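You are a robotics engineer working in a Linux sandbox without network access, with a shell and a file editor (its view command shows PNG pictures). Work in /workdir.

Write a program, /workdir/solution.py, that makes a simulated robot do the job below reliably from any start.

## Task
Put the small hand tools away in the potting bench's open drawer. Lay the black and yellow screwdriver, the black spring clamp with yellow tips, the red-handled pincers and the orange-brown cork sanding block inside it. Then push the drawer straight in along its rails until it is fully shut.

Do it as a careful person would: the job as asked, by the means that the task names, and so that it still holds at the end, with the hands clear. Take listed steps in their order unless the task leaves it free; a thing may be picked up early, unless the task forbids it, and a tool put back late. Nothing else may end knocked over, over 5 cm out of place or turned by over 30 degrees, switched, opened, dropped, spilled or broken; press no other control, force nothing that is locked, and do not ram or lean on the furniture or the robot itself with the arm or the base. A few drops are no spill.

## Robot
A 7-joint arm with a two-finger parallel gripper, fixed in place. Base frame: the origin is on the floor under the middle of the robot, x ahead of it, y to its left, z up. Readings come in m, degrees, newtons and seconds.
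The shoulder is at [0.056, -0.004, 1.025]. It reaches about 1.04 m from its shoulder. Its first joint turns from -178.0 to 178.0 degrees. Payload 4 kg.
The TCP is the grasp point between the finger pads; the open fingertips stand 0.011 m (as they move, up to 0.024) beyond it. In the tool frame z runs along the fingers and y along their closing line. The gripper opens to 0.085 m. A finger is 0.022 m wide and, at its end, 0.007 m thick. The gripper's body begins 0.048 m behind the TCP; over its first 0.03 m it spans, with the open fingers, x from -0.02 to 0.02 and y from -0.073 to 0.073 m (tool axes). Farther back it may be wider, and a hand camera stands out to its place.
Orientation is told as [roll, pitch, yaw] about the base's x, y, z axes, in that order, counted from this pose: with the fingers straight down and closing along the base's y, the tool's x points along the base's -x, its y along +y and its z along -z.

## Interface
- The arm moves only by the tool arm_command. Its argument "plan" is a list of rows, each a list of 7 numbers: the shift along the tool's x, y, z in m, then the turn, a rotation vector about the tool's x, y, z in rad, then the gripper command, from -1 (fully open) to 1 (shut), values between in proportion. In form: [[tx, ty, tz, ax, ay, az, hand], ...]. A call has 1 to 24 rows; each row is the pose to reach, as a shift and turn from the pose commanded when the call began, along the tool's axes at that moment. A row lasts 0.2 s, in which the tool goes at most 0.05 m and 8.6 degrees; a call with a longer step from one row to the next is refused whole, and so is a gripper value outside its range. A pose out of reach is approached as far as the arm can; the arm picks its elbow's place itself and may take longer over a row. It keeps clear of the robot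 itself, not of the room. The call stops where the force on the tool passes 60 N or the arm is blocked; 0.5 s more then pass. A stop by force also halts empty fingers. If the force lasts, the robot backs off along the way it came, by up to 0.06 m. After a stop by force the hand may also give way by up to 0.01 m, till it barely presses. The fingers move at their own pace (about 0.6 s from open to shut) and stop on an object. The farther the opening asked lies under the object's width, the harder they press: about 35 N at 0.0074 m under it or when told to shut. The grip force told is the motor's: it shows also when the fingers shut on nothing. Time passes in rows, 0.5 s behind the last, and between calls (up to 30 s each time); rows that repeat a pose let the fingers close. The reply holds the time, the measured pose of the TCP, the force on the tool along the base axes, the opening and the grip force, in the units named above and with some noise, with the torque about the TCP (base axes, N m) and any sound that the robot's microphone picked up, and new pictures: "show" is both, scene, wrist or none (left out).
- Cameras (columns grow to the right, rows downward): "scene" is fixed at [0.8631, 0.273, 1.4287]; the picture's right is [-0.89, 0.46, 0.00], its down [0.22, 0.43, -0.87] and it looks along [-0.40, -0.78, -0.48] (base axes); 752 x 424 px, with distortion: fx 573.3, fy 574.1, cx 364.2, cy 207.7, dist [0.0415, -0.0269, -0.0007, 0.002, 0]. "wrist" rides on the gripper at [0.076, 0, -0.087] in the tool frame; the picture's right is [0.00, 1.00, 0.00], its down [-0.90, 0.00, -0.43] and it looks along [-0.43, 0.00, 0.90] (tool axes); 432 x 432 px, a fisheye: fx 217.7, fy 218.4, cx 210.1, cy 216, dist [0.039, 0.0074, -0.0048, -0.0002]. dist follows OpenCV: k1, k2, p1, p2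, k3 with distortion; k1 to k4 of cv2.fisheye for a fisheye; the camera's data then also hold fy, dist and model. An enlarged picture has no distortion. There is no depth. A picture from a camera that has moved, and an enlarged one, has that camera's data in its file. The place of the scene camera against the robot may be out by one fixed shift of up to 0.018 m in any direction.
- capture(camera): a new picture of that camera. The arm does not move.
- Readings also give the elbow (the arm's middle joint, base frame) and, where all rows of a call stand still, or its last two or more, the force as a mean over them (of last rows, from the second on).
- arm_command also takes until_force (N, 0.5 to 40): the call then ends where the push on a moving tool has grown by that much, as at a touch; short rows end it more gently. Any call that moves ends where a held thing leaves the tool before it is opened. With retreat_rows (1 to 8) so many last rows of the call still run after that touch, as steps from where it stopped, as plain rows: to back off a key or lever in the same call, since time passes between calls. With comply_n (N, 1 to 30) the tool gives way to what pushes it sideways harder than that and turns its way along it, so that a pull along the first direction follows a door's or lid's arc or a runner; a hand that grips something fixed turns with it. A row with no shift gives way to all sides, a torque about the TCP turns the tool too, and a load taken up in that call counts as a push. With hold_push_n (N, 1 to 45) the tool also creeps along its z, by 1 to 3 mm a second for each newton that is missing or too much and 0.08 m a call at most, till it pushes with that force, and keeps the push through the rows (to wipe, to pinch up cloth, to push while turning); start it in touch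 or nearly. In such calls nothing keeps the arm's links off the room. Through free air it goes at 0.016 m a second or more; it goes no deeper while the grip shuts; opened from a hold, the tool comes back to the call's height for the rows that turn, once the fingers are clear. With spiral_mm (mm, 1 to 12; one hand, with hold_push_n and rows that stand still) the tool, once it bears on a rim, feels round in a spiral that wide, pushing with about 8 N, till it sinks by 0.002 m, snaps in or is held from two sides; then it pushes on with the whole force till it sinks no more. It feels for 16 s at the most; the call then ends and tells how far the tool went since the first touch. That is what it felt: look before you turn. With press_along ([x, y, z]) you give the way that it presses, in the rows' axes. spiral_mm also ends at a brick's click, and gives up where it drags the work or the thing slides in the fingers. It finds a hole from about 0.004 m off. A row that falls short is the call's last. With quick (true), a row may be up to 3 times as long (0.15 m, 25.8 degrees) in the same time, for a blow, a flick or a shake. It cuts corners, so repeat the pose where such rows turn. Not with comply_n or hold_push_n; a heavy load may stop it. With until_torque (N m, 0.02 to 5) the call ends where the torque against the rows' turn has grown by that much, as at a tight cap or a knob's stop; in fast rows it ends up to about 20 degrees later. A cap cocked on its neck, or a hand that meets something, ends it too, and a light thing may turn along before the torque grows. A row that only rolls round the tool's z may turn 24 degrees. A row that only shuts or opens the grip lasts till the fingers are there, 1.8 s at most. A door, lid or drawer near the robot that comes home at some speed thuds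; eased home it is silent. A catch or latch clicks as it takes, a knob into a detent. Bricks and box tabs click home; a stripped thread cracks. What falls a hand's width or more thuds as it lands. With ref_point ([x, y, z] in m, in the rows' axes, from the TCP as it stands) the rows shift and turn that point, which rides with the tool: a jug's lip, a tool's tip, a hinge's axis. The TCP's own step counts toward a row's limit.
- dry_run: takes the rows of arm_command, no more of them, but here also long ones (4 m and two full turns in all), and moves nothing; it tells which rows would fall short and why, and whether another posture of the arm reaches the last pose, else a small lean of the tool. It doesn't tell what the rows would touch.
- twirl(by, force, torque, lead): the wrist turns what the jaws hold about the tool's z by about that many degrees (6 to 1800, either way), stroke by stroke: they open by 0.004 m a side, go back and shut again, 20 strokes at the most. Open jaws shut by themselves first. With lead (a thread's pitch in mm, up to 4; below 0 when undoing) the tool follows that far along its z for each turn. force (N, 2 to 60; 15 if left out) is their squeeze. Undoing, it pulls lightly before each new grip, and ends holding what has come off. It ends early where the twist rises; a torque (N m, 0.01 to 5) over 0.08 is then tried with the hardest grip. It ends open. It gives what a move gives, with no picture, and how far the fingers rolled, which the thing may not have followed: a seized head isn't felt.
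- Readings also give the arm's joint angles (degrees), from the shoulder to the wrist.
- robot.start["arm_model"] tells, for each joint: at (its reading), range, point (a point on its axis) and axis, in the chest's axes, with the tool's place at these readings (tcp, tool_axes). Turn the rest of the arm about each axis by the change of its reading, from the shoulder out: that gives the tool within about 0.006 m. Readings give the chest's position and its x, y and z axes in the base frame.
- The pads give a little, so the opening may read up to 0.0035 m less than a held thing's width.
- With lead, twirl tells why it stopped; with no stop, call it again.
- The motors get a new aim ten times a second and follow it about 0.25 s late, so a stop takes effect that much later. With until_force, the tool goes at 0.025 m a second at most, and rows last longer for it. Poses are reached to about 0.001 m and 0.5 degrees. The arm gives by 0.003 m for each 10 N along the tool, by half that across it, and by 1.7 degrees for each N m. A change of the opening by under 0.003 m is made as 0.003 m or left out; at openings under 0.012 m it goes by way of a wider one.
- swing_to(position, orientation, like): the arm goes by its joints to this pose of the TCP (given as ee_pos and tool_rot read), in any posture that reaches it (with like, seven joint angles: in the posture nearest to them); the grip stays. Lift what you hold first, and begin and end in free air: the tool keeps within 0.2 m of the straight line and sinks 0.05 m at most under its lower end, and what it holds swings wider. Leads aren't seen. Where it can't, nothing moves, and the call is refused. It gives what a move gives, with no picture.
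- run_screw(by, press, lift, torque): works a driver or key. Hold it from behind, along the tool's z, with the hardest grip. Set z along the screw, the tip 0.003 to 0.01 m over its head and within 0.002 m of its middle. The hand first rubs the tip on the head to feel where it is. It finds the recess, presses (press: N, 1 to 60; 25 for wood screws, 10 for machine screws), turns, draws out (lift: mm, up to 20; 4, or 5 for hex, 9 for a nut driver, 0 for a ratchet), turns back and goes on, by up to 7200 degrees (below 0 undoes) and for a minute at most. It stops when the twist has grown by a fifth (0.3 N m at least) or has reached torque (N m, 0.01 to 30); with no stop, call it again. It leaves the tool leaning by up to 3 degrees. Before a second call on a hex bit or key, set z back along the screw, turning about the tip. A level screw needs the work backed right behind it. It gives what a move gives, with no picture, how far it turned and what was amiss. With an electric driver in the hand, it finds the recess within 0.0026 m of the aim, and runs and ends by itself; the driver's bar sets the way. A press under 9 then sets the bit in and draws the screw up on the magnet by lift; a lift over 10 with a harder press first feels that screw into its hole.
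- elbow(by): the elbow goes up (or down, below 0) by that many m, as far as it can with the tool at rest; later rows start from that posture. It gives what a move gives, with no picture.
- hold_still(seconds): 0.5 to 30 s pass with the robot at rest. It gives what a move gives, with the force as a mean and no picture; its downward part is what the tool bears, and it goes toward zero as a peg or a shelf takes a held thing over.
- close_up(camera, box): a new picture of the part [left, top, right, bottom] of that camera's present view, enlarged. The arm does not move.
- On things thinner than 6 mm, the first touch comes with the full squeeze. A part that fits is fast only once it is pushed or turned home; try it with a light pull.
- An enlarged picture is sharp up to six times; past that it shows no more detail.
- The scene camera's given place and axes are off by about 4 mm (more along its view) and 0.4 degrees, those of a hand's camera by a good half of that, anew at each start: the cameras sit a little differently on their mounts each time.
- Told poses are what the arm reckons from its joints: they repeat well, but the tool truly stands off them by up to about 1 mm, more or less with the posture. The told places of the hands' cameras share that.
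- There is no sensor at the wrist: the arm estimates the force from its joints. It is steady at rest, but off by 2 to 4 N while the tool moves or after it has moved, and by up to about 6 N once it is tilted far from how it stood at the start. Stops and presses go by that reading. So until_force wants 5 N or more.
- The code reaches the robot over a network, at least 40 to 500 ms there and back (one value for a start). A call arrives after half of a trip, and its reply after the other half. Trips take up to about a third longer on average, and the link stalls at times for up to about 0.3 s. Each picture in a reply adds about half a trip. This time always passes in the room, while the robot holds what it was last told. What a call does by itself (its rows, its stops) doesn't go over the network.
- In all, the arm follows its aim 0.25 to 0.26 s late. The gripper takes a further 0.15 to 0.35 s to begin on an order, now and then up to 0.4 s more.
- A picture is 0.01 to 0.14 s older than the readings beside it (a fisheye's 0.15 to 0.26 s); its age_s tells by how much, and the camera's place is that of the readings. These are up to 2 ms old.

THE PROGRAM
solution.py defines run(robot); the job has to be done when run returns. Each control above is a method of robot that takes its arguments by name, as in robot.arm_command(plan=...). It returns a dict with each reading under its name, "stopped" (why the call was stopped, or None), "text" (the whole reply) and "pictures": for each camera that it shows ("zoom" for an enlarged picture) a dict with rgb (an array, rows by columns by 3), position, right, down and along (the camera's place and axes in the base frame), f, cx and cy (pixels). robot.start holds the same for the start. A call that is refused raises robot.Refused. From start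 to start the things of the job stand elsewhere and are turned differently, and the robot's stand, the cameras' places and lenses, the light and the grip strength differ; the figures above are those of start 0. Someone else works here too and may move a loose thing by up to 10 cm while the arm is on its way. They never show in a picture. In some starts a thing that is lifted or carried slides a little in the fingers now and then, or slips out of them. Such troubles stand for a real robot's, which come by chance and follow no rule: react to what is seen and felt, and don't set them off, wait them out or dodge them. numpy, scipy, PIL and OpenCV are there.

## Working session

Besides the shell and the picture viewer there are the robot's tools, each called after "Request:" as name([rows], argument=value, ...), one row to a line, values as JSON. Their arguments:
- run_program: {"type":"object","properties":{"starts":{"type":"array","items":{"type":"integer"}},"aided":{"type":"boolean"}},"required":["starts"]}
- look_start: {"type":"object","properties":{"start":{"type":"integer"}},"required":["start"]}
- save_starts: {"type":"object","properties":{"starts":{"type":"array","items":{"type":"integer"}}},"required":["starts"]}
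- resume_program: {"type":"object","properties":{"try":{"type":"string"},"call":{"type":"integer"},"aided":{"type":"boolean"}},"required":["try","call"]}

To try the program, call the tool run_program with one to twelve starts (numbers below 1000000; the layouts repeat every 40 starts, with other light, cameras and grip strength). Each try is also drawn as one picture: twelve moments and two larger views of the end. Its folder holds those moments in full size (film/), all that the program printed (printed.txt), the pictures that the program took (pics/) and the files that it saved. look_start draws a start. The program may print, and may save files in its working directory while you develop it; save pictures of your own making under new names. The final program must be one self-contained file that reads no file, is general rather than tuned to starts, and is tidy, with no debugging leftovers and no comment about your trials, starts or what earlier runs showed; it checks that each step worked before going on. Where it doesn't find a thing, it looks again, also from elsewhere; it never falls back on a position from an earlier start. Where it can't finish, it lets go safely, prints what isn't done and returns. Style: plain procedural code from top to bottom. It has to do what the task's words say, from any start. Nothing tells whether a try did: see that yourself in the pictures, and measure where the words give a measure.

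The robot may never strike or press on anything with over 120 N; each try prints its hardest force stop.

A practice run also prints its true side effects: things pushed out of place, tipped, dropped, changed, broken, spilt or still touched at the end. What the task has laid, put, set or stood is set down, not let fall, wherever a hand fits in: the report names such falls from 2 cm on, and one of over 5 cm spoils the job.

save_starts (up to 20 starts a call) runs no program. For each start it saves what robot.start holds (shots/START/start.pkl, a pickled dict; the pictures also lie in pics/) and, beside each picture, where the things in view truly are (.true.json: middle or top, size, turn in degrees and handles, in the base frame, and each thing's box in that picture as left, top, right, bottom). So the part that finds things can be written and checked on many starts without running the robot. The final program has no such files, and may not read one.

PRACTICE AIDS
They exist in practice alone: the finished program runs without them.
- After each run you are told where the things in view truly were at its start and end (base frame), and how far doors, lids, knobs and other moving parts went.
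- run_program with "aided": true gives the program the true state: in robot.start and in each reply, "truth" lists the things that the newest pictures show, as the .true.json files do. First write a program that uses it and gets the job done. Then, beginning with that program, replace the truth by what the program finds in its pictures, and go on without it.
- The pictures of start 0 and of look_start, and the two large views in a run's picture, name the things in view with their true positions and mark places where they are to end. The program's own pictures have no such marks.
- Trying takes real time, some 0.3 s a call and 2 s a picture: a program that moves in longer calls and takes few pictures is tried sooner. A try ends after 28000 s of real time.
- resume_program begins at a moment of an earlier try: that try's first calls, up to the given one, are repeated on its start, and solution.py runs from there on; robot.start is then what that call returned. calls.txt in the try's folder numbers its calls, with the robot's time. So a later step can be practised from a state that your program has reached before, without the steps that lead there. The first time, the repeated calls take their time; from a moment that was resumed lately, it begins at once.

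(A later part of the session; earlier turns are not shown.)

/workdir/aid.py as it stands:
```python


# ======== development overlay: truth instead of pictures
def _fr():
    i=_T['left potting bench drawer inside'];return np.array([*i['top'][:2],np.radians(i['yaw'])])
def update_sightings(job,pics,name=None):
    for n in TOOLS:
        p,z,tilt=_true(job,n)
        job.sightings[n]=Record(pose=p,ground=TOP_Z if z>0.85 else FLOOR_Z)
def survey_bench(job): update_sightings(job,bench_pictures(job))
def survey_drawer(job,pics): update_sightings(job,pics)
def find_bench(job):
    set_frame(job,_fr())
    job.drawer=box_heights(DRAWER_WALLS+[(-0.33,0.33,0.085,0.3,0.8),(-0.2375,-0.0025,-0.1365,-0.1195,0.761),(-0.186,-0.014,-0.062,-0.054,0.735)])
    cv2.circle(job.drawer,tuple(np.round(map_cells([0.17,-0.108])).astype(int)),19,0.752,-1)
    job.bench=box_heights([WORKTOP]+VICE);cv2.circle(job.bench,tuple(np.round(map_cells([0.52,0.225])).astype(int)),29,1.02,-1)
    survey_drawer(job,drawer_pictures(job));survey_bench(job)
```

```bash
cd /workdir && wc -l src/*.py aid.py logov.py dev.py && cat src/a_head.py src/b_shapes.py
```

```text
  167 src/a_head.py
  183 src/b_shapes.py
   61 src/c_bench.py
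  238 src/e_plan.py
  102 src/f_move.py
  151 src/g_steps.py
   17 aid.py
   54 logov.py
   67 dev.py
 1040 total
"""Put four hand tools into the potting bench's open drawer and push the drawer shut.

Once the bench is found, all geometry is in the bench frame: the origin lies under the middle of
the open drawer, x runs along the bench to the right, y along the rails into the bench, z up.
Lengths are in metres and angles in radians, unless a name says otherwise.
"""
import functools
import itertools
from types import SimpleNamespace as Record

import cv2
import numpy as np
from scipy import ndimage, optimize
from scipy.spatial.transform import Rotation

# ---------------------------------------------------------------- sizes of things

TOP_Z, UNDER_Z, EDGE_Y = 0.88, 0.84, 0.017          # worktop: face, underside, front edge
FLOOR_Z, RIM_Z, HALF_WIDTH = 0.727, 0.808, 0.309    # drawer: floor, top of its sides, inside
PANEL_Y, PANEL_Z, FRONT_Y = (-0.228, -0.211), 0.835, -0.206   # its front panel and inner wall
HANDLE_Y, HANDLE_Z = -0.273, 0.778                  # the face of its handle
RECESS = 0.055                                      # the shut panel lies this far behind the edge

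# Boxes as (x0, x1, y0, y1, top).
DRAWER_WALLS = [(-0.33, 0.33, PANEL_Y[0], FRONT_Y, PANEL_Z), (-0.07, 0.07, HANDLE_Y, FRONT_Y, 0.785),
                (-0.33, -HALF_WIDTH, FRONT_Y, 0.2, RIM_Z), (HALF_WIDTH, 0.33, FRONT_Y, 0.2, RIM_Z)]
WORKTOP = (-0.43, 1.2, EDGE_Y, 0.62, TOP_Z)
VICE = [(-0.377, -0.205, 0.02, 0.155, 0.895), (-0.335, -0.247, 0.02, 0.15, 0.96),
        (-0.333, -0.249, -0.035, 0.09, 1.022), (-0.356, -0.226, 0.012, 0.075, 1.022),
        (-0.375, -0.207, -0.066, -0.044, 0.94)]

# A tool lies along its own x. Its strokes are (colour, half width, half height, centre line) and
# are mirrored in y. It is gripped across at one of `grips`, where it is `width` wide, with the
# fingertips `tip_gap` over the ground. The rolls are those about its long axis that the hand may
# have at picking it up and may add at laying it down.
TOOLS = {
    "screwdriver": Record(
        height=0.026, width=0.028, balance=-0.04, grips=(-0.052, -0.066, -0.08), tip_gap=0.0025,
        pick_roll_deg=(0, 10, 20, 30), lay_roll_deg=(0, 12, 24),
        strokes=[("dark", 0.0130, 0.012, [(-0.099, 0), (-0.075, 0)]),
                 ("dark", 0.0128, 0.012, [(-0.047, 0), (0.0, 0)]),
                 ("steel", 0.003, 0.003, [(0.0, 0), (0.1, 0)]),
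                 ("yellow", 0.0142, 0.0125, [(-0.075, 0), (-0.047, 0)])]),
    "spring clamp": Record(
        height=0.025, width=0.053, balance=0.003, grips=(0.027,), tip_gap=0.0025,
        pick_roll_deg=(0, 4, 8), lay_roll_deg=(0, 7, 13),
        strokes=[("steel", 0.007, 0.008, [(0.005, 0), (0.005, 0.015)]),
                 ("dark", 0.0068, 0.011, [(0.065, 0.009), (0.054, 0.016), (0.04, 0.019),
                                          (0.015, 0.0205), (-0.02, 0.025), (-0.06, 0.034)]),
                 ("yellow", 0.0055, 0.0125, [(-0.032, 0.037), (-0.078, 0.041)]),
                 ("yellow", 0.0075, 0.0125, [(0.055, 0), (0.075, 0)])]),
    "pincers": Record(
        height=0.014, width=0.039, balance=0.005, grips=(0.008, -0.008), tip_gap=0.0015,
        pick_roll_deg=(0, 4), lay_roll_deg=(0, 9, 18),
        strokes=[("dark", 0.004, 0.005, [(0.025, 0.0125), (0.048, 0.0095), (0.063, 0.002)]),
                 ("dark", 0.0095, 0.007, [(0.062, 0), (0.081, 0)]),
                 ("dark", 0.004, 0.007, [(0.079, 0.007), (0.091, 0.0145), (0.103, 0.009), (0.104, 0)]),
                 ("red", 0.0062, 0.0065, [(0.025, 0.0125), (-0.03, 0.017), (-0.107, 0.02)])]),
    "sanding block": Record(
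        height=0.03, width=0.062, balance=0.0, grips=(0.0, -0.015, 0.015, -0.03, 0.03), tip_gap=0.004,
        pick_roll_deg=(0, 5, 10), lay_roll_deg=(0, 8, 16),
        strokes=[("cork", 0.031, 0.015, [(-0.055, 0), (0.055, 0)])]),
}

SHOULDER = np.array([0.058, 0.0, 1.025])            # in the base frame
UPPER_ARM, FOREARM, HAND_LENGTH = 0.421, 0.3145, 0.3095
MAX_OPENING, RELEASE_PLAY = 0.085, 0.007
MAX_STRETCH = 0.731                                 # shoulder to wrist
MAP_AREA, MAP_CELL, GAP_UNIT = (-0.54, 0.9, -0.45, 0.63), 0.003, 0.00025
DRAWER_AREA = (-0.33, 0.33, -0.23, 0.11)
UP = np.array([0.0, 0.0, 1.0])


# ---------------------------------------------------------------- geometry

def wrap(angle):
    return (angle + np.pi) % (2 * np.pi) - np.pi


def turn(axis, angle):
    """Rotation matrix about the x, y or z axis."""
    i, j = {"x": (1, 2), "y": (2, 0), "z": (0, 1)}[axis]
    matrix = np.eye(3)
    matrix[i, i] = matrix[j, j] = np.cos(angle)
    matrix[j, i], matrix[i, j] = np.sin(angle), -np.sin(angle)
    return matrix


def placed(points, pose, z=0.0):
    """Points of a thing that stands at pose (x, y, yaw) on the level z."""
    return np.asarray(points) @ turn("z", pose[2]).T + [pose[0], pose[1], z]


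def along_line(corners, spacing):
    """Points along a polyline, no farther apart than spacing."""
    corners = np.asarray(corners, float)
    parts = [np.linspace(a, b, int(np.linalg.norm(b - a) / spacing) + 1, endpoint=False)
             for a, b in zip(corners, corners[1:])]
    return np.vstack(parts + [corners[-1:]])


def level_grid(area, z, cell):
    """The points of a level sheet over area (x0, x1, y0, y1); rows run along y, columns along x."""
    x, y = np.meshgrid(np.arange(area[0], area[1], cell), np.arange(area[2], area[3], cell))
    return np.dstack([x, y, np.full(x.shape, z)])


def fill_hull(image, pixels, value):
    hull = cv2.convexHull(np.round(np.asarray(pixels) * 16).astype(np.int32))
    cv2.fillConvexPoly(image, hull, value, cv2.LINE_8, 4)


def ramp(value, low, high):
    return np.clip((value - low) / (high - low), 0, 1)


def climb(score, guess, steps):
    """The nearby maximum of score, and its value."""
    steps = np.asarray(steps, float)
    simplex = np.vstack([np.zeros(len(steps)), np.eye(len(steps))])
    best = optimize.minimize(lambda d: -score(guess + d * steps), simplex[0], method="Nelder-Mead",
                             options={"initial_simplex": simplex, "xatol": 0.03, "fatol": 1e-3})
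    return guess + best.x * steps, -best.fun


# ---------------------------------------------------------------- pictures

def in_frame(picture, frame):
    """The picture with its camera told in the frame (x, y, yaw)."""
    axes = turn("z", frame[2])
    moved = {key: np.asarray(picture[key]) @ axes for key in ("right", "down", "along")}
    moved["position"] = (np.asarray(picture["position"]) - [frame[0], frame[1], 0]) @ axes
    return {**picture, **moved}


def project(picture, points):
    """Columns and rows at which points show, and whether they are in the field of view."""
    rays = points - picture["position"]
    x, y, z = rays @ picture["right"], rays @ picture["down"], rays @ picture["along"]
    k = picture.get("dist", np.zeros(5))
    radius = np.hypot(x, y) + 1e-9
    angle = np.arctan2(radius, z)
    if picture.get("model") == "fisheye":
        scale = angle * np.polyval([k[3], k[2], k[1], k[0], 1], angle ** 2) / radius
        x, y = x * scale, y * scale
    else:
        x, y = x / np.maximum(z, 0.01), y / np.maximum(z, 0.01)
        r2 = np.minimum(x * x + y * y, 2.0)
        scale = np.polyval([k[4], k[1], k[0], 1], r2)
        x, y = (x * scale + 2 * k[2] * x * y + k[3] * (r2 + 2 * x * x),
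                y * scale + 2 * k[3] * x * y + k[2] * (r2 + 2 * y * y))
    column = picture["cx"] + picture["f"] * x
    row = picture["cy"] + picture.get("fy", picture["f"]) * y
    rows, columns = picture["rgb"].shape[:2]
    inside = (angle < 1.05) & (column > 1) & (column < columns - 2) & (row > 1) & (row < rows - 2)
    return column.astype(np.float32), row.astype(np.float32), inside


def sample(picture, points):
    """Colours at a 2-D array of points, and where these are in view and not behind the hand."""
    column, row, seen = project(picture, points)
    if "hand" in picture:
        seen &= cv2.remap(picture["hand"], column, row, cv2.INTER_NEAREST) == 0
    rgb = cv2.remap(picture["rgb"], column, row, cv2.INTER_LINEAR, borderMode=cv2.BORDER_REPLICATE)
    return rgb.astype(np.float32), seen


# ---------------------------------------------------------------- shapes of the hand and the tools

def tip_reach(opening):
    """How far the fingertips stand beyond the TCP; they swing on links of 57 mm."""
    return 0.0245 - 0.057 + np.sqrt(0.057 ** 2 - (opening / 2 - 0.0055) ** 2)


@functools.cache
def hand_pieces(opening, spacing=0.014):
    """Points on the hand's convex pieces, in its own frame: two fingers, two linkages, the rest."""
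    y, z = opening / 2, tip_reach(opening)
    knuckle = (0.062 + 0.11 * opening, -0.064 - 0.33 * opening)
    finger = [(y, z - 0.04), (y, z), (y + 0.007, z), (y + 0.012, z - 0.008), (y + 0.013, z - 0.04)]
    linkage = [(0.005, -0.085), (y + 0.003, z - 0.042), (y + 0.031, z - 0.044), knuckle, (0.04, -0.1)]
    palm = [(0.043, -0.085), (0.028, -0.05), (-0.028, -0.05), (-0.043, -0.085)]
    box = [(-0.03, -0.085), (-0.056, -0.085), (-0.056, -0.124)]
    camera = [(0.066, -0.097), (0.088, -0.085), (0.099, -0.107)]
    housing = [(0.035, -0.14), (0.079, -0.14), (0.079, -0.168)]
    pieces = []
    for outline, half, side in [(finger, 0.011, 1), (finger, 0.011, -1), (linkage, 0.016, 1),
                                (linkage, 0.016, -1), (palm, 0.02, 1)]:
        rim = along_line(outline, spacing) * [side, 1]
        pieces.append(np.vstack([np.insert(rim, 0, x, 1) for x in (-half, half)]))
    for outline, half in [(box, 0.018), (camera, 0.016), (housing, 0.046)]:
        rim = along_line(outline, spacing)
        pieces.append(np.vstack([np.insert(rim, 1, y, 1) for y in along_line([[-half], [half]], 1.5 * spacing)]))
    for back in along_line([[0.1], [0.14], [0.33]], 2 * spacing)[:, 0]:
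        radius = np.interp(back, (0.2, 0.3), (0.039, 0.06))
        pieces.append(np.array([turn("z", a) @ [radius, 0, -back] for a in np.arange(10) * np.pi / 5]))
    return pieces


def hand_mask(picture, position, axes, opening):
    """The pixels of a wrist picture that the hand itself covers."""
    mask = np.zeros(picture["rgb"].shape[:2], np.uint8)
    for piece in hand_pieces(opening)[:5]:
        column, row, _ = project(picture, piece @ axes.T + position)
        fill_hull(mask, np.clip(np.c_[column, row], -3000, 3000), 1)
    margin = int(0.025 * picture["f"])
    return cv2.dilate(mask, np.ones((2 * margin + 1, 2 * margin + 1), np.uint8))


@functools.cache
def tool_pieces(name):
    """The colours and corners of a tool's convex pieces, about its middle."""
    colours, corners = [], []
    for colour, half_width, half_height, line in TOOLS[name].strokes:
        bevel = 1.0 if colour == "cork" else 0.45
        section = [(a * w * half_width, b * h * half_height)
                   for w, h in ((1, bevel), (bevel, 1)) for a in (-1, 1) for b in (-1, 1)]
        for side in (1, -1) if any(y for _, y in line) else (1,):
            ends = np.array([(x, side * y, 0) for x, y in line])
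            for a, b in zip(ends, ends[1:]):
                across = np.cross(UP, b - a) / np.linalg.norm(b - a)
                colours.append(colour)
                corners.append([end + across * w + UP * h for end in (a, b) for w, h in section])
    return colours, np.array(corners)


@functools.cache
def tool_outline(name):
    """Points round a tool's footprint, in order, at the height of its middle."""
    image = np.zeros((200, 320), np.uint8)
    for corners in tool_pieces(name)[1]:
        fill_hull(image, corners[:, :2] * 1000 + (160, 100), 1)
    image = np.maximum.accumulate(image, 0) & np.maximum.accumulate(image[::-1], 0)[::-1]
    contour = max(cv2.findContours(image, cv2.RETR_EXTERNAL, cv2.CHAIN_APPROX_NONE)[0], key=len)
    corners = (cv2.approxPolyDP(contour, 1.2, True)[:, 0] - (160, 100)) / 1000
    return np.insert(along_line([*corners, corners[0]], 0.009), 2, 0, 1)


@functools.cache
def tool_footprint(name):
    """Points on a tool's outline and on its centre line."""
    outline = tool_outline(name)
    return np.vstack([outline, along_line([(outline[:, 0].min(), 0, 0), (outline[:, 0].max(), 0, 0)], 0.02)])


# ---------------------------------------------------------------- free room

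def map_cells(points, area=MAP_AREA):
    return (np.asarray(points)[..., :2] - (area[0], area[2])) / MAP_CELL


def box_heights(boxes):
    """A height map of the boxes."""
    heights = np.zeros(level_grid(MAP_AREA, 0, MAP_CELL).shape[:2], np.float32)
    for x0, x1, y0, y1, top in sorted(boxes, key=lambda box: box[4]):
        fill_hull(heights, map_cells(list(itertools.product((x0, x1), (y0, y1)))), top)
    return heights


def with_tools(heights, sightings):
    """The height map with the tools drawn in where they were seen."""
    for name, lying in sightings.items():
        layer = np.zeros_like(heights)
        outline = map_cells(placed(tool_outline(name), lying.pose))
        cv2.fillPoly(layer, [np.round(outline).astype(np.int32)], lying.ground + TOOLS[name].height)
        heights = np.maximum(heights, layer)
    return heights


def free_room(heights, ground, area=MAP_AREA):
    """For each level of a height map above the ground, the distances to what stands that high."""
    heights = np.where(heights > ground + 0.001, np.ceil(heights / 0.004) * 0.004, 0)
    levels = np.unique(heights[heights > 0])
    gaps = np.full((len(levels) + 1, *heights.shape), 255, np.uint8)
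    for gap, level in zip(gaps, levels):
        cells = cv2.distanceTransform((heights < level).astype(np.uint8), cv2.DIST_L2, 5)
        gap[:] = np.minimum(cells * (MAP_CELL / GAP_UNIT), 255)
    return Record(levels=levels + 0.006, gaps=gaps, area=area)


def clearance(room, points):
    """The least sideways distance from each set of points to anything about as high as they are."""
    cells = (map_cells(points, room.area) + 0.5).astype(int)
    level = np.searchsorted(room.levels, points[..., 2])
    _, rows, columns = room.gaps.shape
    return room.gaps[level, cells[..., 1].clip(0, rows - 1), cells[..., 0].clip(0, columns - 1)].min(-1) * GAP_UNIT


def clearance_over(room, points, spots):
    """The clearance of one set of points, shifted to each spot of a level grid of map cells."""
    points = points + spots[0, 0]
    cells = (map_cells(points, room.area) + 0.5).astype(int)
    level = np.searchsorted(room.levels, points[:, 2])
    windows = np.lib.stride_tricks.sliding_window_view(room.gaps, spots.shape[:2], (1, 2))
    on_map = (cells >= 0).all(1)
    return windows[level[on_map], cells[on_map, 1], cells[on_map, 0]].min(0) * np.float32(GAP_UNIT)


def crowding(gap):
    """The cost of coming as near to something as gap."""
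    return (np.maximum(0.018 - gap, 0) / 0.006) ** 2 + 100 * (gap < 0.003)


# ---------------------------------------------------------------- the arm's reach

def hand_axes(lean, spin):
    """The hand's axes with the fingers tipped from the vertical toward lean, its camera toward spin."""
    return Rotation.from_rotvec([lean[1], -lean[0], 0]).as_matrix() @ turn("z", spin) @ turn("x", np.pi)


def lean_and_spin(axes):
    sideways = np.hypot(*axes[:2, 2]) + 1e-9
    lean = axes[:2, 2] / sideways * np.arctan2(sideways, -axes[2, 2])
    upright = hand_axes(lean, 0).T @ axes
    return lean, -np.arctan2(upright[1, 0], upright[0, 0])


def bearing(job, position):
    offset = position - job.shoulder
    return np.arctan2(offset[..., 1], offset[..., 0])


def twist(job, position, axes):
    """How far the hand's camera is turned from facing away from the shoulder."""
    return wrap(lean_and_spin(axes)[1] - bearing(job, position))


def arm_strain(job, position, axes):
    """The cost of holding the hand so with the elbow up; infinite beyond the joints' ends."""
    wrist = position - HAND_LENGTH * axes[:, 2] - job.shoulder
    stretch = np.linalg.norm(wrist, axis=-1)
    fold = np.arccos(np.clip((stretch ** 2 + FOREARM ** 2 - UPPER_ARM ** 2) / (2 * stretch * FOREARM), -1, 1))
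    slope = np.arcsin(wrist[..., 2] / stretch) - fold
    outward = wrist[..., :2] @ axes[:2, 2] / np.linalg.norm(wrist[..., :2], axis=-1)
    bend_deg = np.degrees(np.arccos(np.clip(np.cos(slope) * outward + np.sin(slope) * axes[2, 2], -1, 1)))
    twist_deg = np.degrees(np.abs(twist(job, position, axes)))
    cost = (2 * ramp(stretch, 0.69, MAX_STRETCH) ** 2 + 2 * ramp(stretch, 0.36, 0.29) ** 2
            + 2 * ramp(bend_deg, 85, 110) ** 2 + 2 * ramp(twist_deg, 100, 170) ** 2)
    possible = (stretch > 0.29) & (stretch < MAX_STRETCH) & (bend_deg < 110) & (twist_deg < 170)
    return np.where(possible, cost, np.inf)


def drawn_in(job, position, axes):
    """The position, drawn level toward the shoulder as far as the arm's length demands."""
    wrist = position - HAND_LENGTH * axes[:, 2] - job.shoulder
    radius = np.hypot(wrist[0], wrist[1])
    allowed = np.sqrt(max(MAX_STRETCH ** 2 - wrist[2] ** 2, 0.01))
    return position - wrist * [1, 1, 0] * max(0.0, 1 - allowed / radius)
```

```bash
cd /workdir && cat src/c_bench.py src/e_plan.py
```

```text
# ---------------------------------------------------------------- finding the bench

def bench_guesses(pictures):
    """Likely bench frames: a grey drawer before a wooden top, with a blue vice at its left."""
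    cell, reach = 0.015, 1.5
    patches = [("wood", TOP_Z, [((-0.2, 0.6, 0.03, 0.25), 1.0), ((-0.25, 0.25, -0.2, 0.0), -1.0)]),
               ("grey", RIM_Z, [((-0.3, 0.3, -0.22, -0.03), 0.7)]),
               ("blue", 0.94, [((-0.35, -0.23, -0.02, 0.14), 1.5)])]
    layers = []
    for colour, z, _ in patches:
        total, count = 0, 0
        for picture in pictures:
            rgb, seen = sample(picture, level_grid((-reach, reach, -reach, reach), z, cell))
            warmth = (rgb[..., 0] - rgb[..., 2]) / (rgb.max(2) + 20)
            share = {"wood": ramp(rgb[..., 0], 190, 230) * ramp(rgb[..., 1], 150, 190),
                     "grey": ramp(np.abs(warmth + 0.03), 0.12, 0.05) * ramp(rgb[..., 0], 215, 190),
                     "blue": ramp(warmth, -0.2, -0.35)}[colour]
            total, count = total + share * seen, count + seen
        layers.append((total / np.maximum(count, 1)).astype(np.float32))
    half = 45
    guesses = []
    for yaw in np.radians(np.arange(-180, 180, 3)):
        score = 0
        for layer, (_, _, areas) in zip(layers, patches):
            kernel = np.zeros((2 * half + 1, 2 * half + 1), np.float32)
            for (x0, x1, y0, y1), weight in areas:
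                corners = placed(list(itertools.product((x0, x1), (y0, y1), (0,))), (0, 0, yaw))
                fill_hull(kernel, corners[:, :2] / cell + half, weight * cell ** 2 / (x1 - x0) / (y1 - y0))
            score = score + cv2.filter2D(layer, -1, kernel, borderType=cv2.BORDER_CONSTANT)
        row, column = np.unravel_index(score.argmax(), score.shape)
        guesses.append((score.max(), np.array([column * cell - reach, row * cell - reach, yaw])))
    return [frame for _, frame in sorted(guesses, key=lambda guess: -guess[0])[:6]]


def edge_score(pictures, frame, blur):
    """How well the edges of worktop and drawer show where this frame puts them, from 0 to 1."""
    edges = [((-0.19, EDGE_Y, TOP_Z), (0.6, EDGE_Y, TOP_Z)), ((-0.19, EDGE_Y, UNDER_Z), (0.3, EDGE_Y, UNDER_Z))]
    edges += [((-0.32, y, PANEL_Z), (0.32, y, PANEL_Z)) for y in PANEL_Y]
    edges += [((x, -0.2, RIM_Z), (x, -0.02, RIM_Z)) for x in (-0.313, -HALF_WIDTH, HALF_WIDTH, 0.313)]
    points = placed(np.array([np.linspace(a, b, 24) for a, b in edges]), frame)
    total, count = 0.0, 20.0
    for picture in pictures:
        across = np.cross(points - picture["position"], points[:, -1:] - points[:, :1])
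        across *= blur / np.linalg.norm(across, axis=2, keepdims=True)
        offsets = np.array([-1.6, -1.0, -0.4, 0.4, 1.0, 1.6])
        rgb, seen = sample(picture, np.vstack([points + across * offset for offset in offsets]))
        rgb = np.log(rgb + 20).reshape(6, *points.shape)
        seen = seen.reshape(6, *points.shape[:2]).all(0)
        step = np.tanh(4 * np.tensordot([-0.2, -0.35, -0.45, 0.45, 0.35, 0.2], rgb, 1))
        total += np.abs((step * seen[..., None]).sum(1)).mean(1).sum()
        count += seen.sum()
    return total / count


def fit_bench(pictures, frame, blurs):
    """The frame moved to where the bench's edges fit the pictures best, and the fit's score."""
    for blur in blurs:
        frame, score = climb(lambda f: edge_score(pictures, f, blur), frame, (blur, blur, 3 * blur))
    return frame, score


# ---------------------------------------------------------------- choosing grips and places

RAKE_OPENING = 0.05
GOOD_GRIP = 5.0         # a grip that costs more is worth drawing the tool nearer for
SLIDE_HEIGHT = 0.045    # a tool passes under the worktop's edge this high over the drawer's floor


def both_ways(degrees):
    return np.radians(sorted({sign * value for value in degrees for sign in (-1, 1)}))


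def between_pads(axes):
    """The steepest way up that keeps a thing between the pads."""
    way = UP - axes[:, 1] * axes[2, 1]
    return way / way[2]


def make_grip(job, name, lying, room, style):
    """The grip of that style on a lying tool, or None if it cannot be had.

    `position` and `axes` are the hand's when shut; `hold` tells the same about the tool's middle.
    While it is open, a rolled hand must stand higher by `rise`.
    """
    tool = TOOLS[name]
    flip, pitch, station, roll, play = style
    hold_axes = turn("x", roll) @ turn("z", flip) @ turn("x", np.pi) @ turn("y", pitch)
    opening = min(tool.width + play, MAX_OPENING)
    lowest, lowest_open = [(np.vstack(hand_pieces(width, 1)[:4]) @ hold_axes[2]).min()
                           for width in (tool.width, opening)]
    way_up = between_pads(hold_axes)
    offset = np.array([station, 0, 0]) - (tip_reach(tool.width) - 0.4 * tool.height) * hold_axes[:, 2]
    offset += way_up * (tool.tip_gap - tool.height / 2 - lowest - offset[2])
    position = placed(offset, lying.pose, lying.ground + tool.height / 2)
    axes = turn("z", lying.pose[2]) @ hold_axes
    strain = float(arm_strain(job, position + 0.015 * UP, axes))
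    if strain > 99 or (np.vstack(hand_pieces(opening, 1)[4:]) @ axes[2]).min() + offset[2] < tool.height / 2 + 0.012:
        return None
    rise = max(lowest - lowest_open, 0) * between_pads(axes)
    hand = np.vstack(hand_pieces(opening)) @ axes.T + position + rise
    gap = clearance(room, np.vstack([hand, hand + between_pads(axes) * (tool.height + 0.015)]))
    if gap < 0.003:
        return None
    cost = (strain + crowding(gap) + (pitch / 0.55) ** 2 * 0.025 / tool.height + (0.022 - play) * 200
            + (roll * tool.width / tool.height / 0.2) ** 2 + ((station - tool.grips[0]) / 0.025) ** 2)
    return Record(position=position, axes=axes, opening=opening, rise=rise, hold=(offset, hold_axes),
                  cost=cost, style=style)


def grips_for(job, name, lying, room):
    """The possible grips on a lying tool, best first."""
    tool = TOOLS[name]
    grips = []
    for basis in itertools.product((0, np.pi), np.radians(np.arange(-40, 61, 10)), tool.grips):
        variants = [make_grip(job, name, lying, room, (*basis, roll, play))
                    for roll in both_ways(tool.pick_roll_deg) for play in (0.022, 0.012)]
        grips += sorted(filter(None, variants), key=lambda grip: grip.cost)[:1]
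    return sorted(grips, key=lambda grip: grip.cost)[:20]


def stances_for(name, grips):
    """The ways to tilt a gripped tool about its long axis so that it barely settles when let go."""
    tool = TOOLS[name]
    body = tool_pieces(name)[1].reshape(-1, 3)
    pieces = hand_pieces(tool.width + RELEASE_PLAY, 1)
    stances = []
    for grip, roll in itertools.product(grips, both_ways(tool.lay_roll_deg)):
        offset, axes = turn("x", roll) @ grip.hold[0], turn("x", roll) @ grip.hold[1]
        fingers, rest = [(np.vstack(part) @ axes[2]).min() + offset[2] for part in (pieces[:2], pieces[2:])]
        middle = -min((body @ turn("x", roll)[2]).min(), fingers, rest - 0.008)
        settling = max(middle - tool.height / 2, 0)
        if settling < 0.011:
            cost = grip.cost + (settling / 0.006) ** 2 + abs(roll)
            stances.append(Record(grip=grip, offset=offset + middle * UP, axes=axes, cost=cost))
    return stances


def floor_spots(name, yaw, rooms, spots):
    """For a tool so turned, the cost of lying at each spot and how far it must slide in to get there."""
    outline = placed(tool_footprint(name), (0, 0, yaw))
    passable = clearance_over(rooms.whole, outline + (SLIDE_HEIGHT + 0.01) * UP, spots)
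    entries = []
    for rows in range(0, 34, 3):
        gaps = np.vstack([np.zeros((rows, spots.shape[1])), passable[:len(spots) - rows]])
        entries.append(crowding(gaps - 0.002) + 10 * rows * MAP_CELL)
    costs = crowding(clearance_over(rooms.floor, outline, spots)) + np.min(entries, 0)
    return costs, np.argmin(entries, 0) * 3 * MAP_CELL


def berths_for(job, name, grips, rooms):
    """The ways to lay a tool in the drawer with one of these grips, best first."""
    tool = TOOLS[name]
    opening = tool.width + RELEASE_PLAY
    corners, surface = np.vstack(hand_pieces(opening, 1)), np.vstack(hand_pieces(opening))
    spots = level_grid((-0.285, 0.286, -0.186, 0.06), rooms.ground, MAP_CELL)
    stances = stances_for(name, grips)
    berths = {}
    for yaw in np.radians(np.arange(-180, 180, 10)) if stances else ():
        spot_costs, slides = floor_spots(name, yaw, rooms, spots)
        free = spot_costs < 20
        places, slides = spots[free], slides[free]
        costs, hand_costs = np.full((2, len(stances), len(places)), np.inf)
        for k, stance in enumerate(stances if len(places) else ()):
            offset, axes = turn("z", yaw) @ stance.offset, turn("z", yaw) @ stance.axes
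            swing = twist(job, np.zeros(3), axes) - twist(job, stance.grip.position, stance.grip.axes)
            gaps = clearance_over(rooms.whole, corners @ axes.T + offset, spots)[free]
            fits = gaps >= 0.003
            if fits.any():
                strain = arm_strain(job, places[fits] + offset + [[0 * UP], [0.19 * UP]], axes).mean(0)
                costs[k, fits], hand_costs[k, fits] = stance.cost + 0.4 * abs(swing) + strain, crowding(gaps[fits])
        costs += spot_costs[free]
        totals, best = (costs + hand_costs).min(0), (costs + hand_costs).argmin(0)
        for i in np.argsort(totals)[:(totals < 40).sum()]:
            key = (yaw, places[i, 0] // 0.012, places[i, 1] // 0.012)
            if key not in berths:
                stance = stances[best[i]]
                berths[key] = Record(pose=np.array([*places[i, :2], yaw]), ground=rooms.ground, slide=slides[i], grip=stance.grip,
                                     position=places[i] + turn("z", yaw) @ stance.offset,
                                     axes=turn("z", yaw) @ stance.axes, cost=costs[best[i], i], rank=totals[i])
    berths = sorted(berths.values(), key=lambda berth: berth.rank)[:900]
    for berth in berths:
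        hand = surface @ berth.axes.T + berth.position
        stages = [hand + [0, -berth.slide, SLIDE_HEIGHT], hand, hand + between_pads(berth.axes) * tool.height]
        berth.cost += crowding(clearance(rooms.whole, np.vstack(stages)))
        berth.outline = placed(tool_outline(name), berth.pose, rooms.ground)
        berth.fingers = np.vstack(hand_pieces(opening, 1)[:4]) @ berth.axes.T + berth.position
    return sorted((berth for berth in berths if berth.cost < 60), key=lambda berth: berth.cost)


def spread_out(berths, costs, count):
    """Indices of the cheapest berths that differ markedly from one another."""
    chosen = {}
    for i in np.argsort(costs):
        chosen.setdefault(tuple(berths[i].pose // (0.016, 0.024, 0.3)), i)
        if len(chosen) == count:
            break
    return list(chosen.values())


def arrange(choices):
    """One berth from each list, so that the tools and the fingers that lay them keep clear of each other."""
    points = [np.array([np.vstack([b.outline, b.fingers]) for b in berths], np.float32) for berths in choices]
    blank = np.zeros(level_grid(DRAWER_AREA, 0, MAP_CELL).shape[:2], np.float32)
    beam = [([], 0.0, [np.array([berth.cost for berth in berths]) for berths in choices])]
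    for index, berths in enumerate(choices):
        hindrance, grown = {}, []
        for laid, spent, costs in beam:
            for i in spread_out(berths, costs[0], 200 if index == 0 else 30):
                if i not in hindrance:
                    outline = np.round(map_cells(berths[i].outline, DRAWER_AREA)).astype(np.int32)
                    room = free_room(cv2.fillPoly(blank.copy(), [outline], FLOOR_Z + 0.03), FLOOR_Z, DRAWER_AREA)
                    hindrance[i] = [crowding(clearance(room, later)) for later in points[index + 1:]]
                grown.append((laid + [berths[i]], spent + costs[0][i], [c + h for c, h in zip(costs[1:], hindrance[i])]))
        beam = sorted(grown, key=lambda state: state[1] + sum(costs.min() for costs in state[2]))[:30]
    return beam[0][0], beam[0][1]


def rake_for(job, name, lying, heights):
    """The best way to hook the fingers behind a far tool and draw it within reach, or None."""
    tool = TOOLS[name]
    room, room_before = free_room(heights, TOP_Z), free_room(with_tools(heights, {name: lying}), TOP_Z)
    hand = np.vstack(hand_pieces(RAKE_OPENING))
    outline = tool_outline(name)
    half_width = outline[np.abs(outline[:, 0] - tool.balance) < 0.045, 1].max()
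    middle = placed([tool.balance, 0, 0], lying.pose, TOP_Z)
    heading = lying.pose[2] + np.copysign(np.pi / 2, wrap(bearing(job, middle) - lying.pose[2]))
    outward = turn("z", heading)[:, 0]
    rakes = []
    for slant, distance in itertools.product(both_ways((0, 12, 24)), np.arange(0.03, 0.2, 0.015)):
        pull = turn("z", slant) @ outward * -distance
        stages = np.linspace(0, 1, 12)[:, None, None] * pull
        gaps = clearance(room, placed(tool_footprint(name), lying.pose, TOP_Z) + stages)
        after = Record(pose=lying.pose + pull, ground=TOP_Z)
        grips = [make_grip(job, name, after, room, (flip, pitch, tool.grips[0], roll, 0.022))
                 for flip in (0, np.pi) for pitch in both_ways((0, 10, 20, 30, 40))
                 for roll in both_ways(tool.pick_roll_deg[:2])]
        if not any(grips) or gaps[1:].min() < min(0.004, gaps[0]) or middle[1] + pull[1] < EDGE_Y + 0.05:
            continue
        cost = min(grip.cost for grip in grips if grip) + 15 * distance + (slant / 0.3) ** 2
        for lean, spare in itertools.product(np.radians((25, 32, 39, 46, 53)), (0.014, 0.022)):
            axes = hand_axes(outward[:2] * lean, heading)
            tips = np.vstack(hand_pieces(RAKE_OPENING)[:2]) @ axes.T
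            tip = tips[tips[:, 2] < tips[:, 2].min() + 1e-4].mean(0)
            behind = half_width + 0.72 * tool.height * np.tan(lean) + spare
            position = middle + outward * behind + 0.28 * tool.height * UP - tip
            points = hand @ axes.T + position
            gap = clearance(room, points + stages).min()
            if min(gap, clearance(room_before, points)) >= 0.003:
                total = cost + crowding(gap) + lean - 50 * spare + arm_strain(job, position + 0.05 * UP, axes)
                rakes.append(Record(position=position, axes=axes, pull=pull, after=after, cost=total))
    return min((rake for rake in rakes if rake.cost < 99), key=lambda rake: rake.cost, default=None)


def heights_without(job, names):
    """The height map of everything known, leaving out these tools."""
    others = {name: lying for name, lying in job.sightings.items() if name not in names}
    return with_tools(np.maximum(job.drawer, job.bench), others)


def drawer_rooms(job, names, ground):
    """The free room for laying a tool on this level of the drawer once these tools are out of the way."""
    stowed = {name: lying for name, lying in job.sightings.items() if lying.ground < TOP_Z and name not in names}
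    return Record(ground=ground, floor=free_room(with_tools(job.drawer, stowed), ground),
                  whole=free_room(heights_without(job, names), ground))


def way_to_fetch(job, name, gone):
    """The grips on a tool once the tools `gone` are away, and the rake that has to come first, if any."""
    heights = heights_without(job, [*gone, name])
    lying = job.sightings[name]
    room = free_room(heights, lying.ground)
    grips = grips_for(job, name, lying, room)
    if lying.ground == TOP_Z and (not grips or grips[0].cost > GOOD_GRIP):
        rake = rake_for(job, name, lying, heights)
        if rake and (not grips or rake.cost < grips[0].cost):
            return grips_for(job, name, rake.after, room), rake
    return grips, None


def later_berths(job, first, waiting):
    """For each tool that is still to come after the first, the berths that it could have."""
    gone, choices = [first], []
    for name in waiting:
        if name != first and name in job.sightings:
            grips, _ = way_to_fetch(job, name, gone)
            gone.append(name)
            choices.append(berths_for(job, name, grips[:12], drawer_rooms(job, gone, FLOOR_Z)))
    return [berths for berths in choices if berths]


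def choose_berth(job, name, grips, later):
    """The best berth that leaves room for later tools; on top of other things only if the floor is full."""
    for ground in (FLOOR_Z, FLOOR_Z + 0.016, FLOOR_Z + 0.03):
        berths = berths_for(job, name, grips, drawer_rooms(job, [name], ground))
        if berths:
            return arrange([berths, *later])[0][0]
    return None
```

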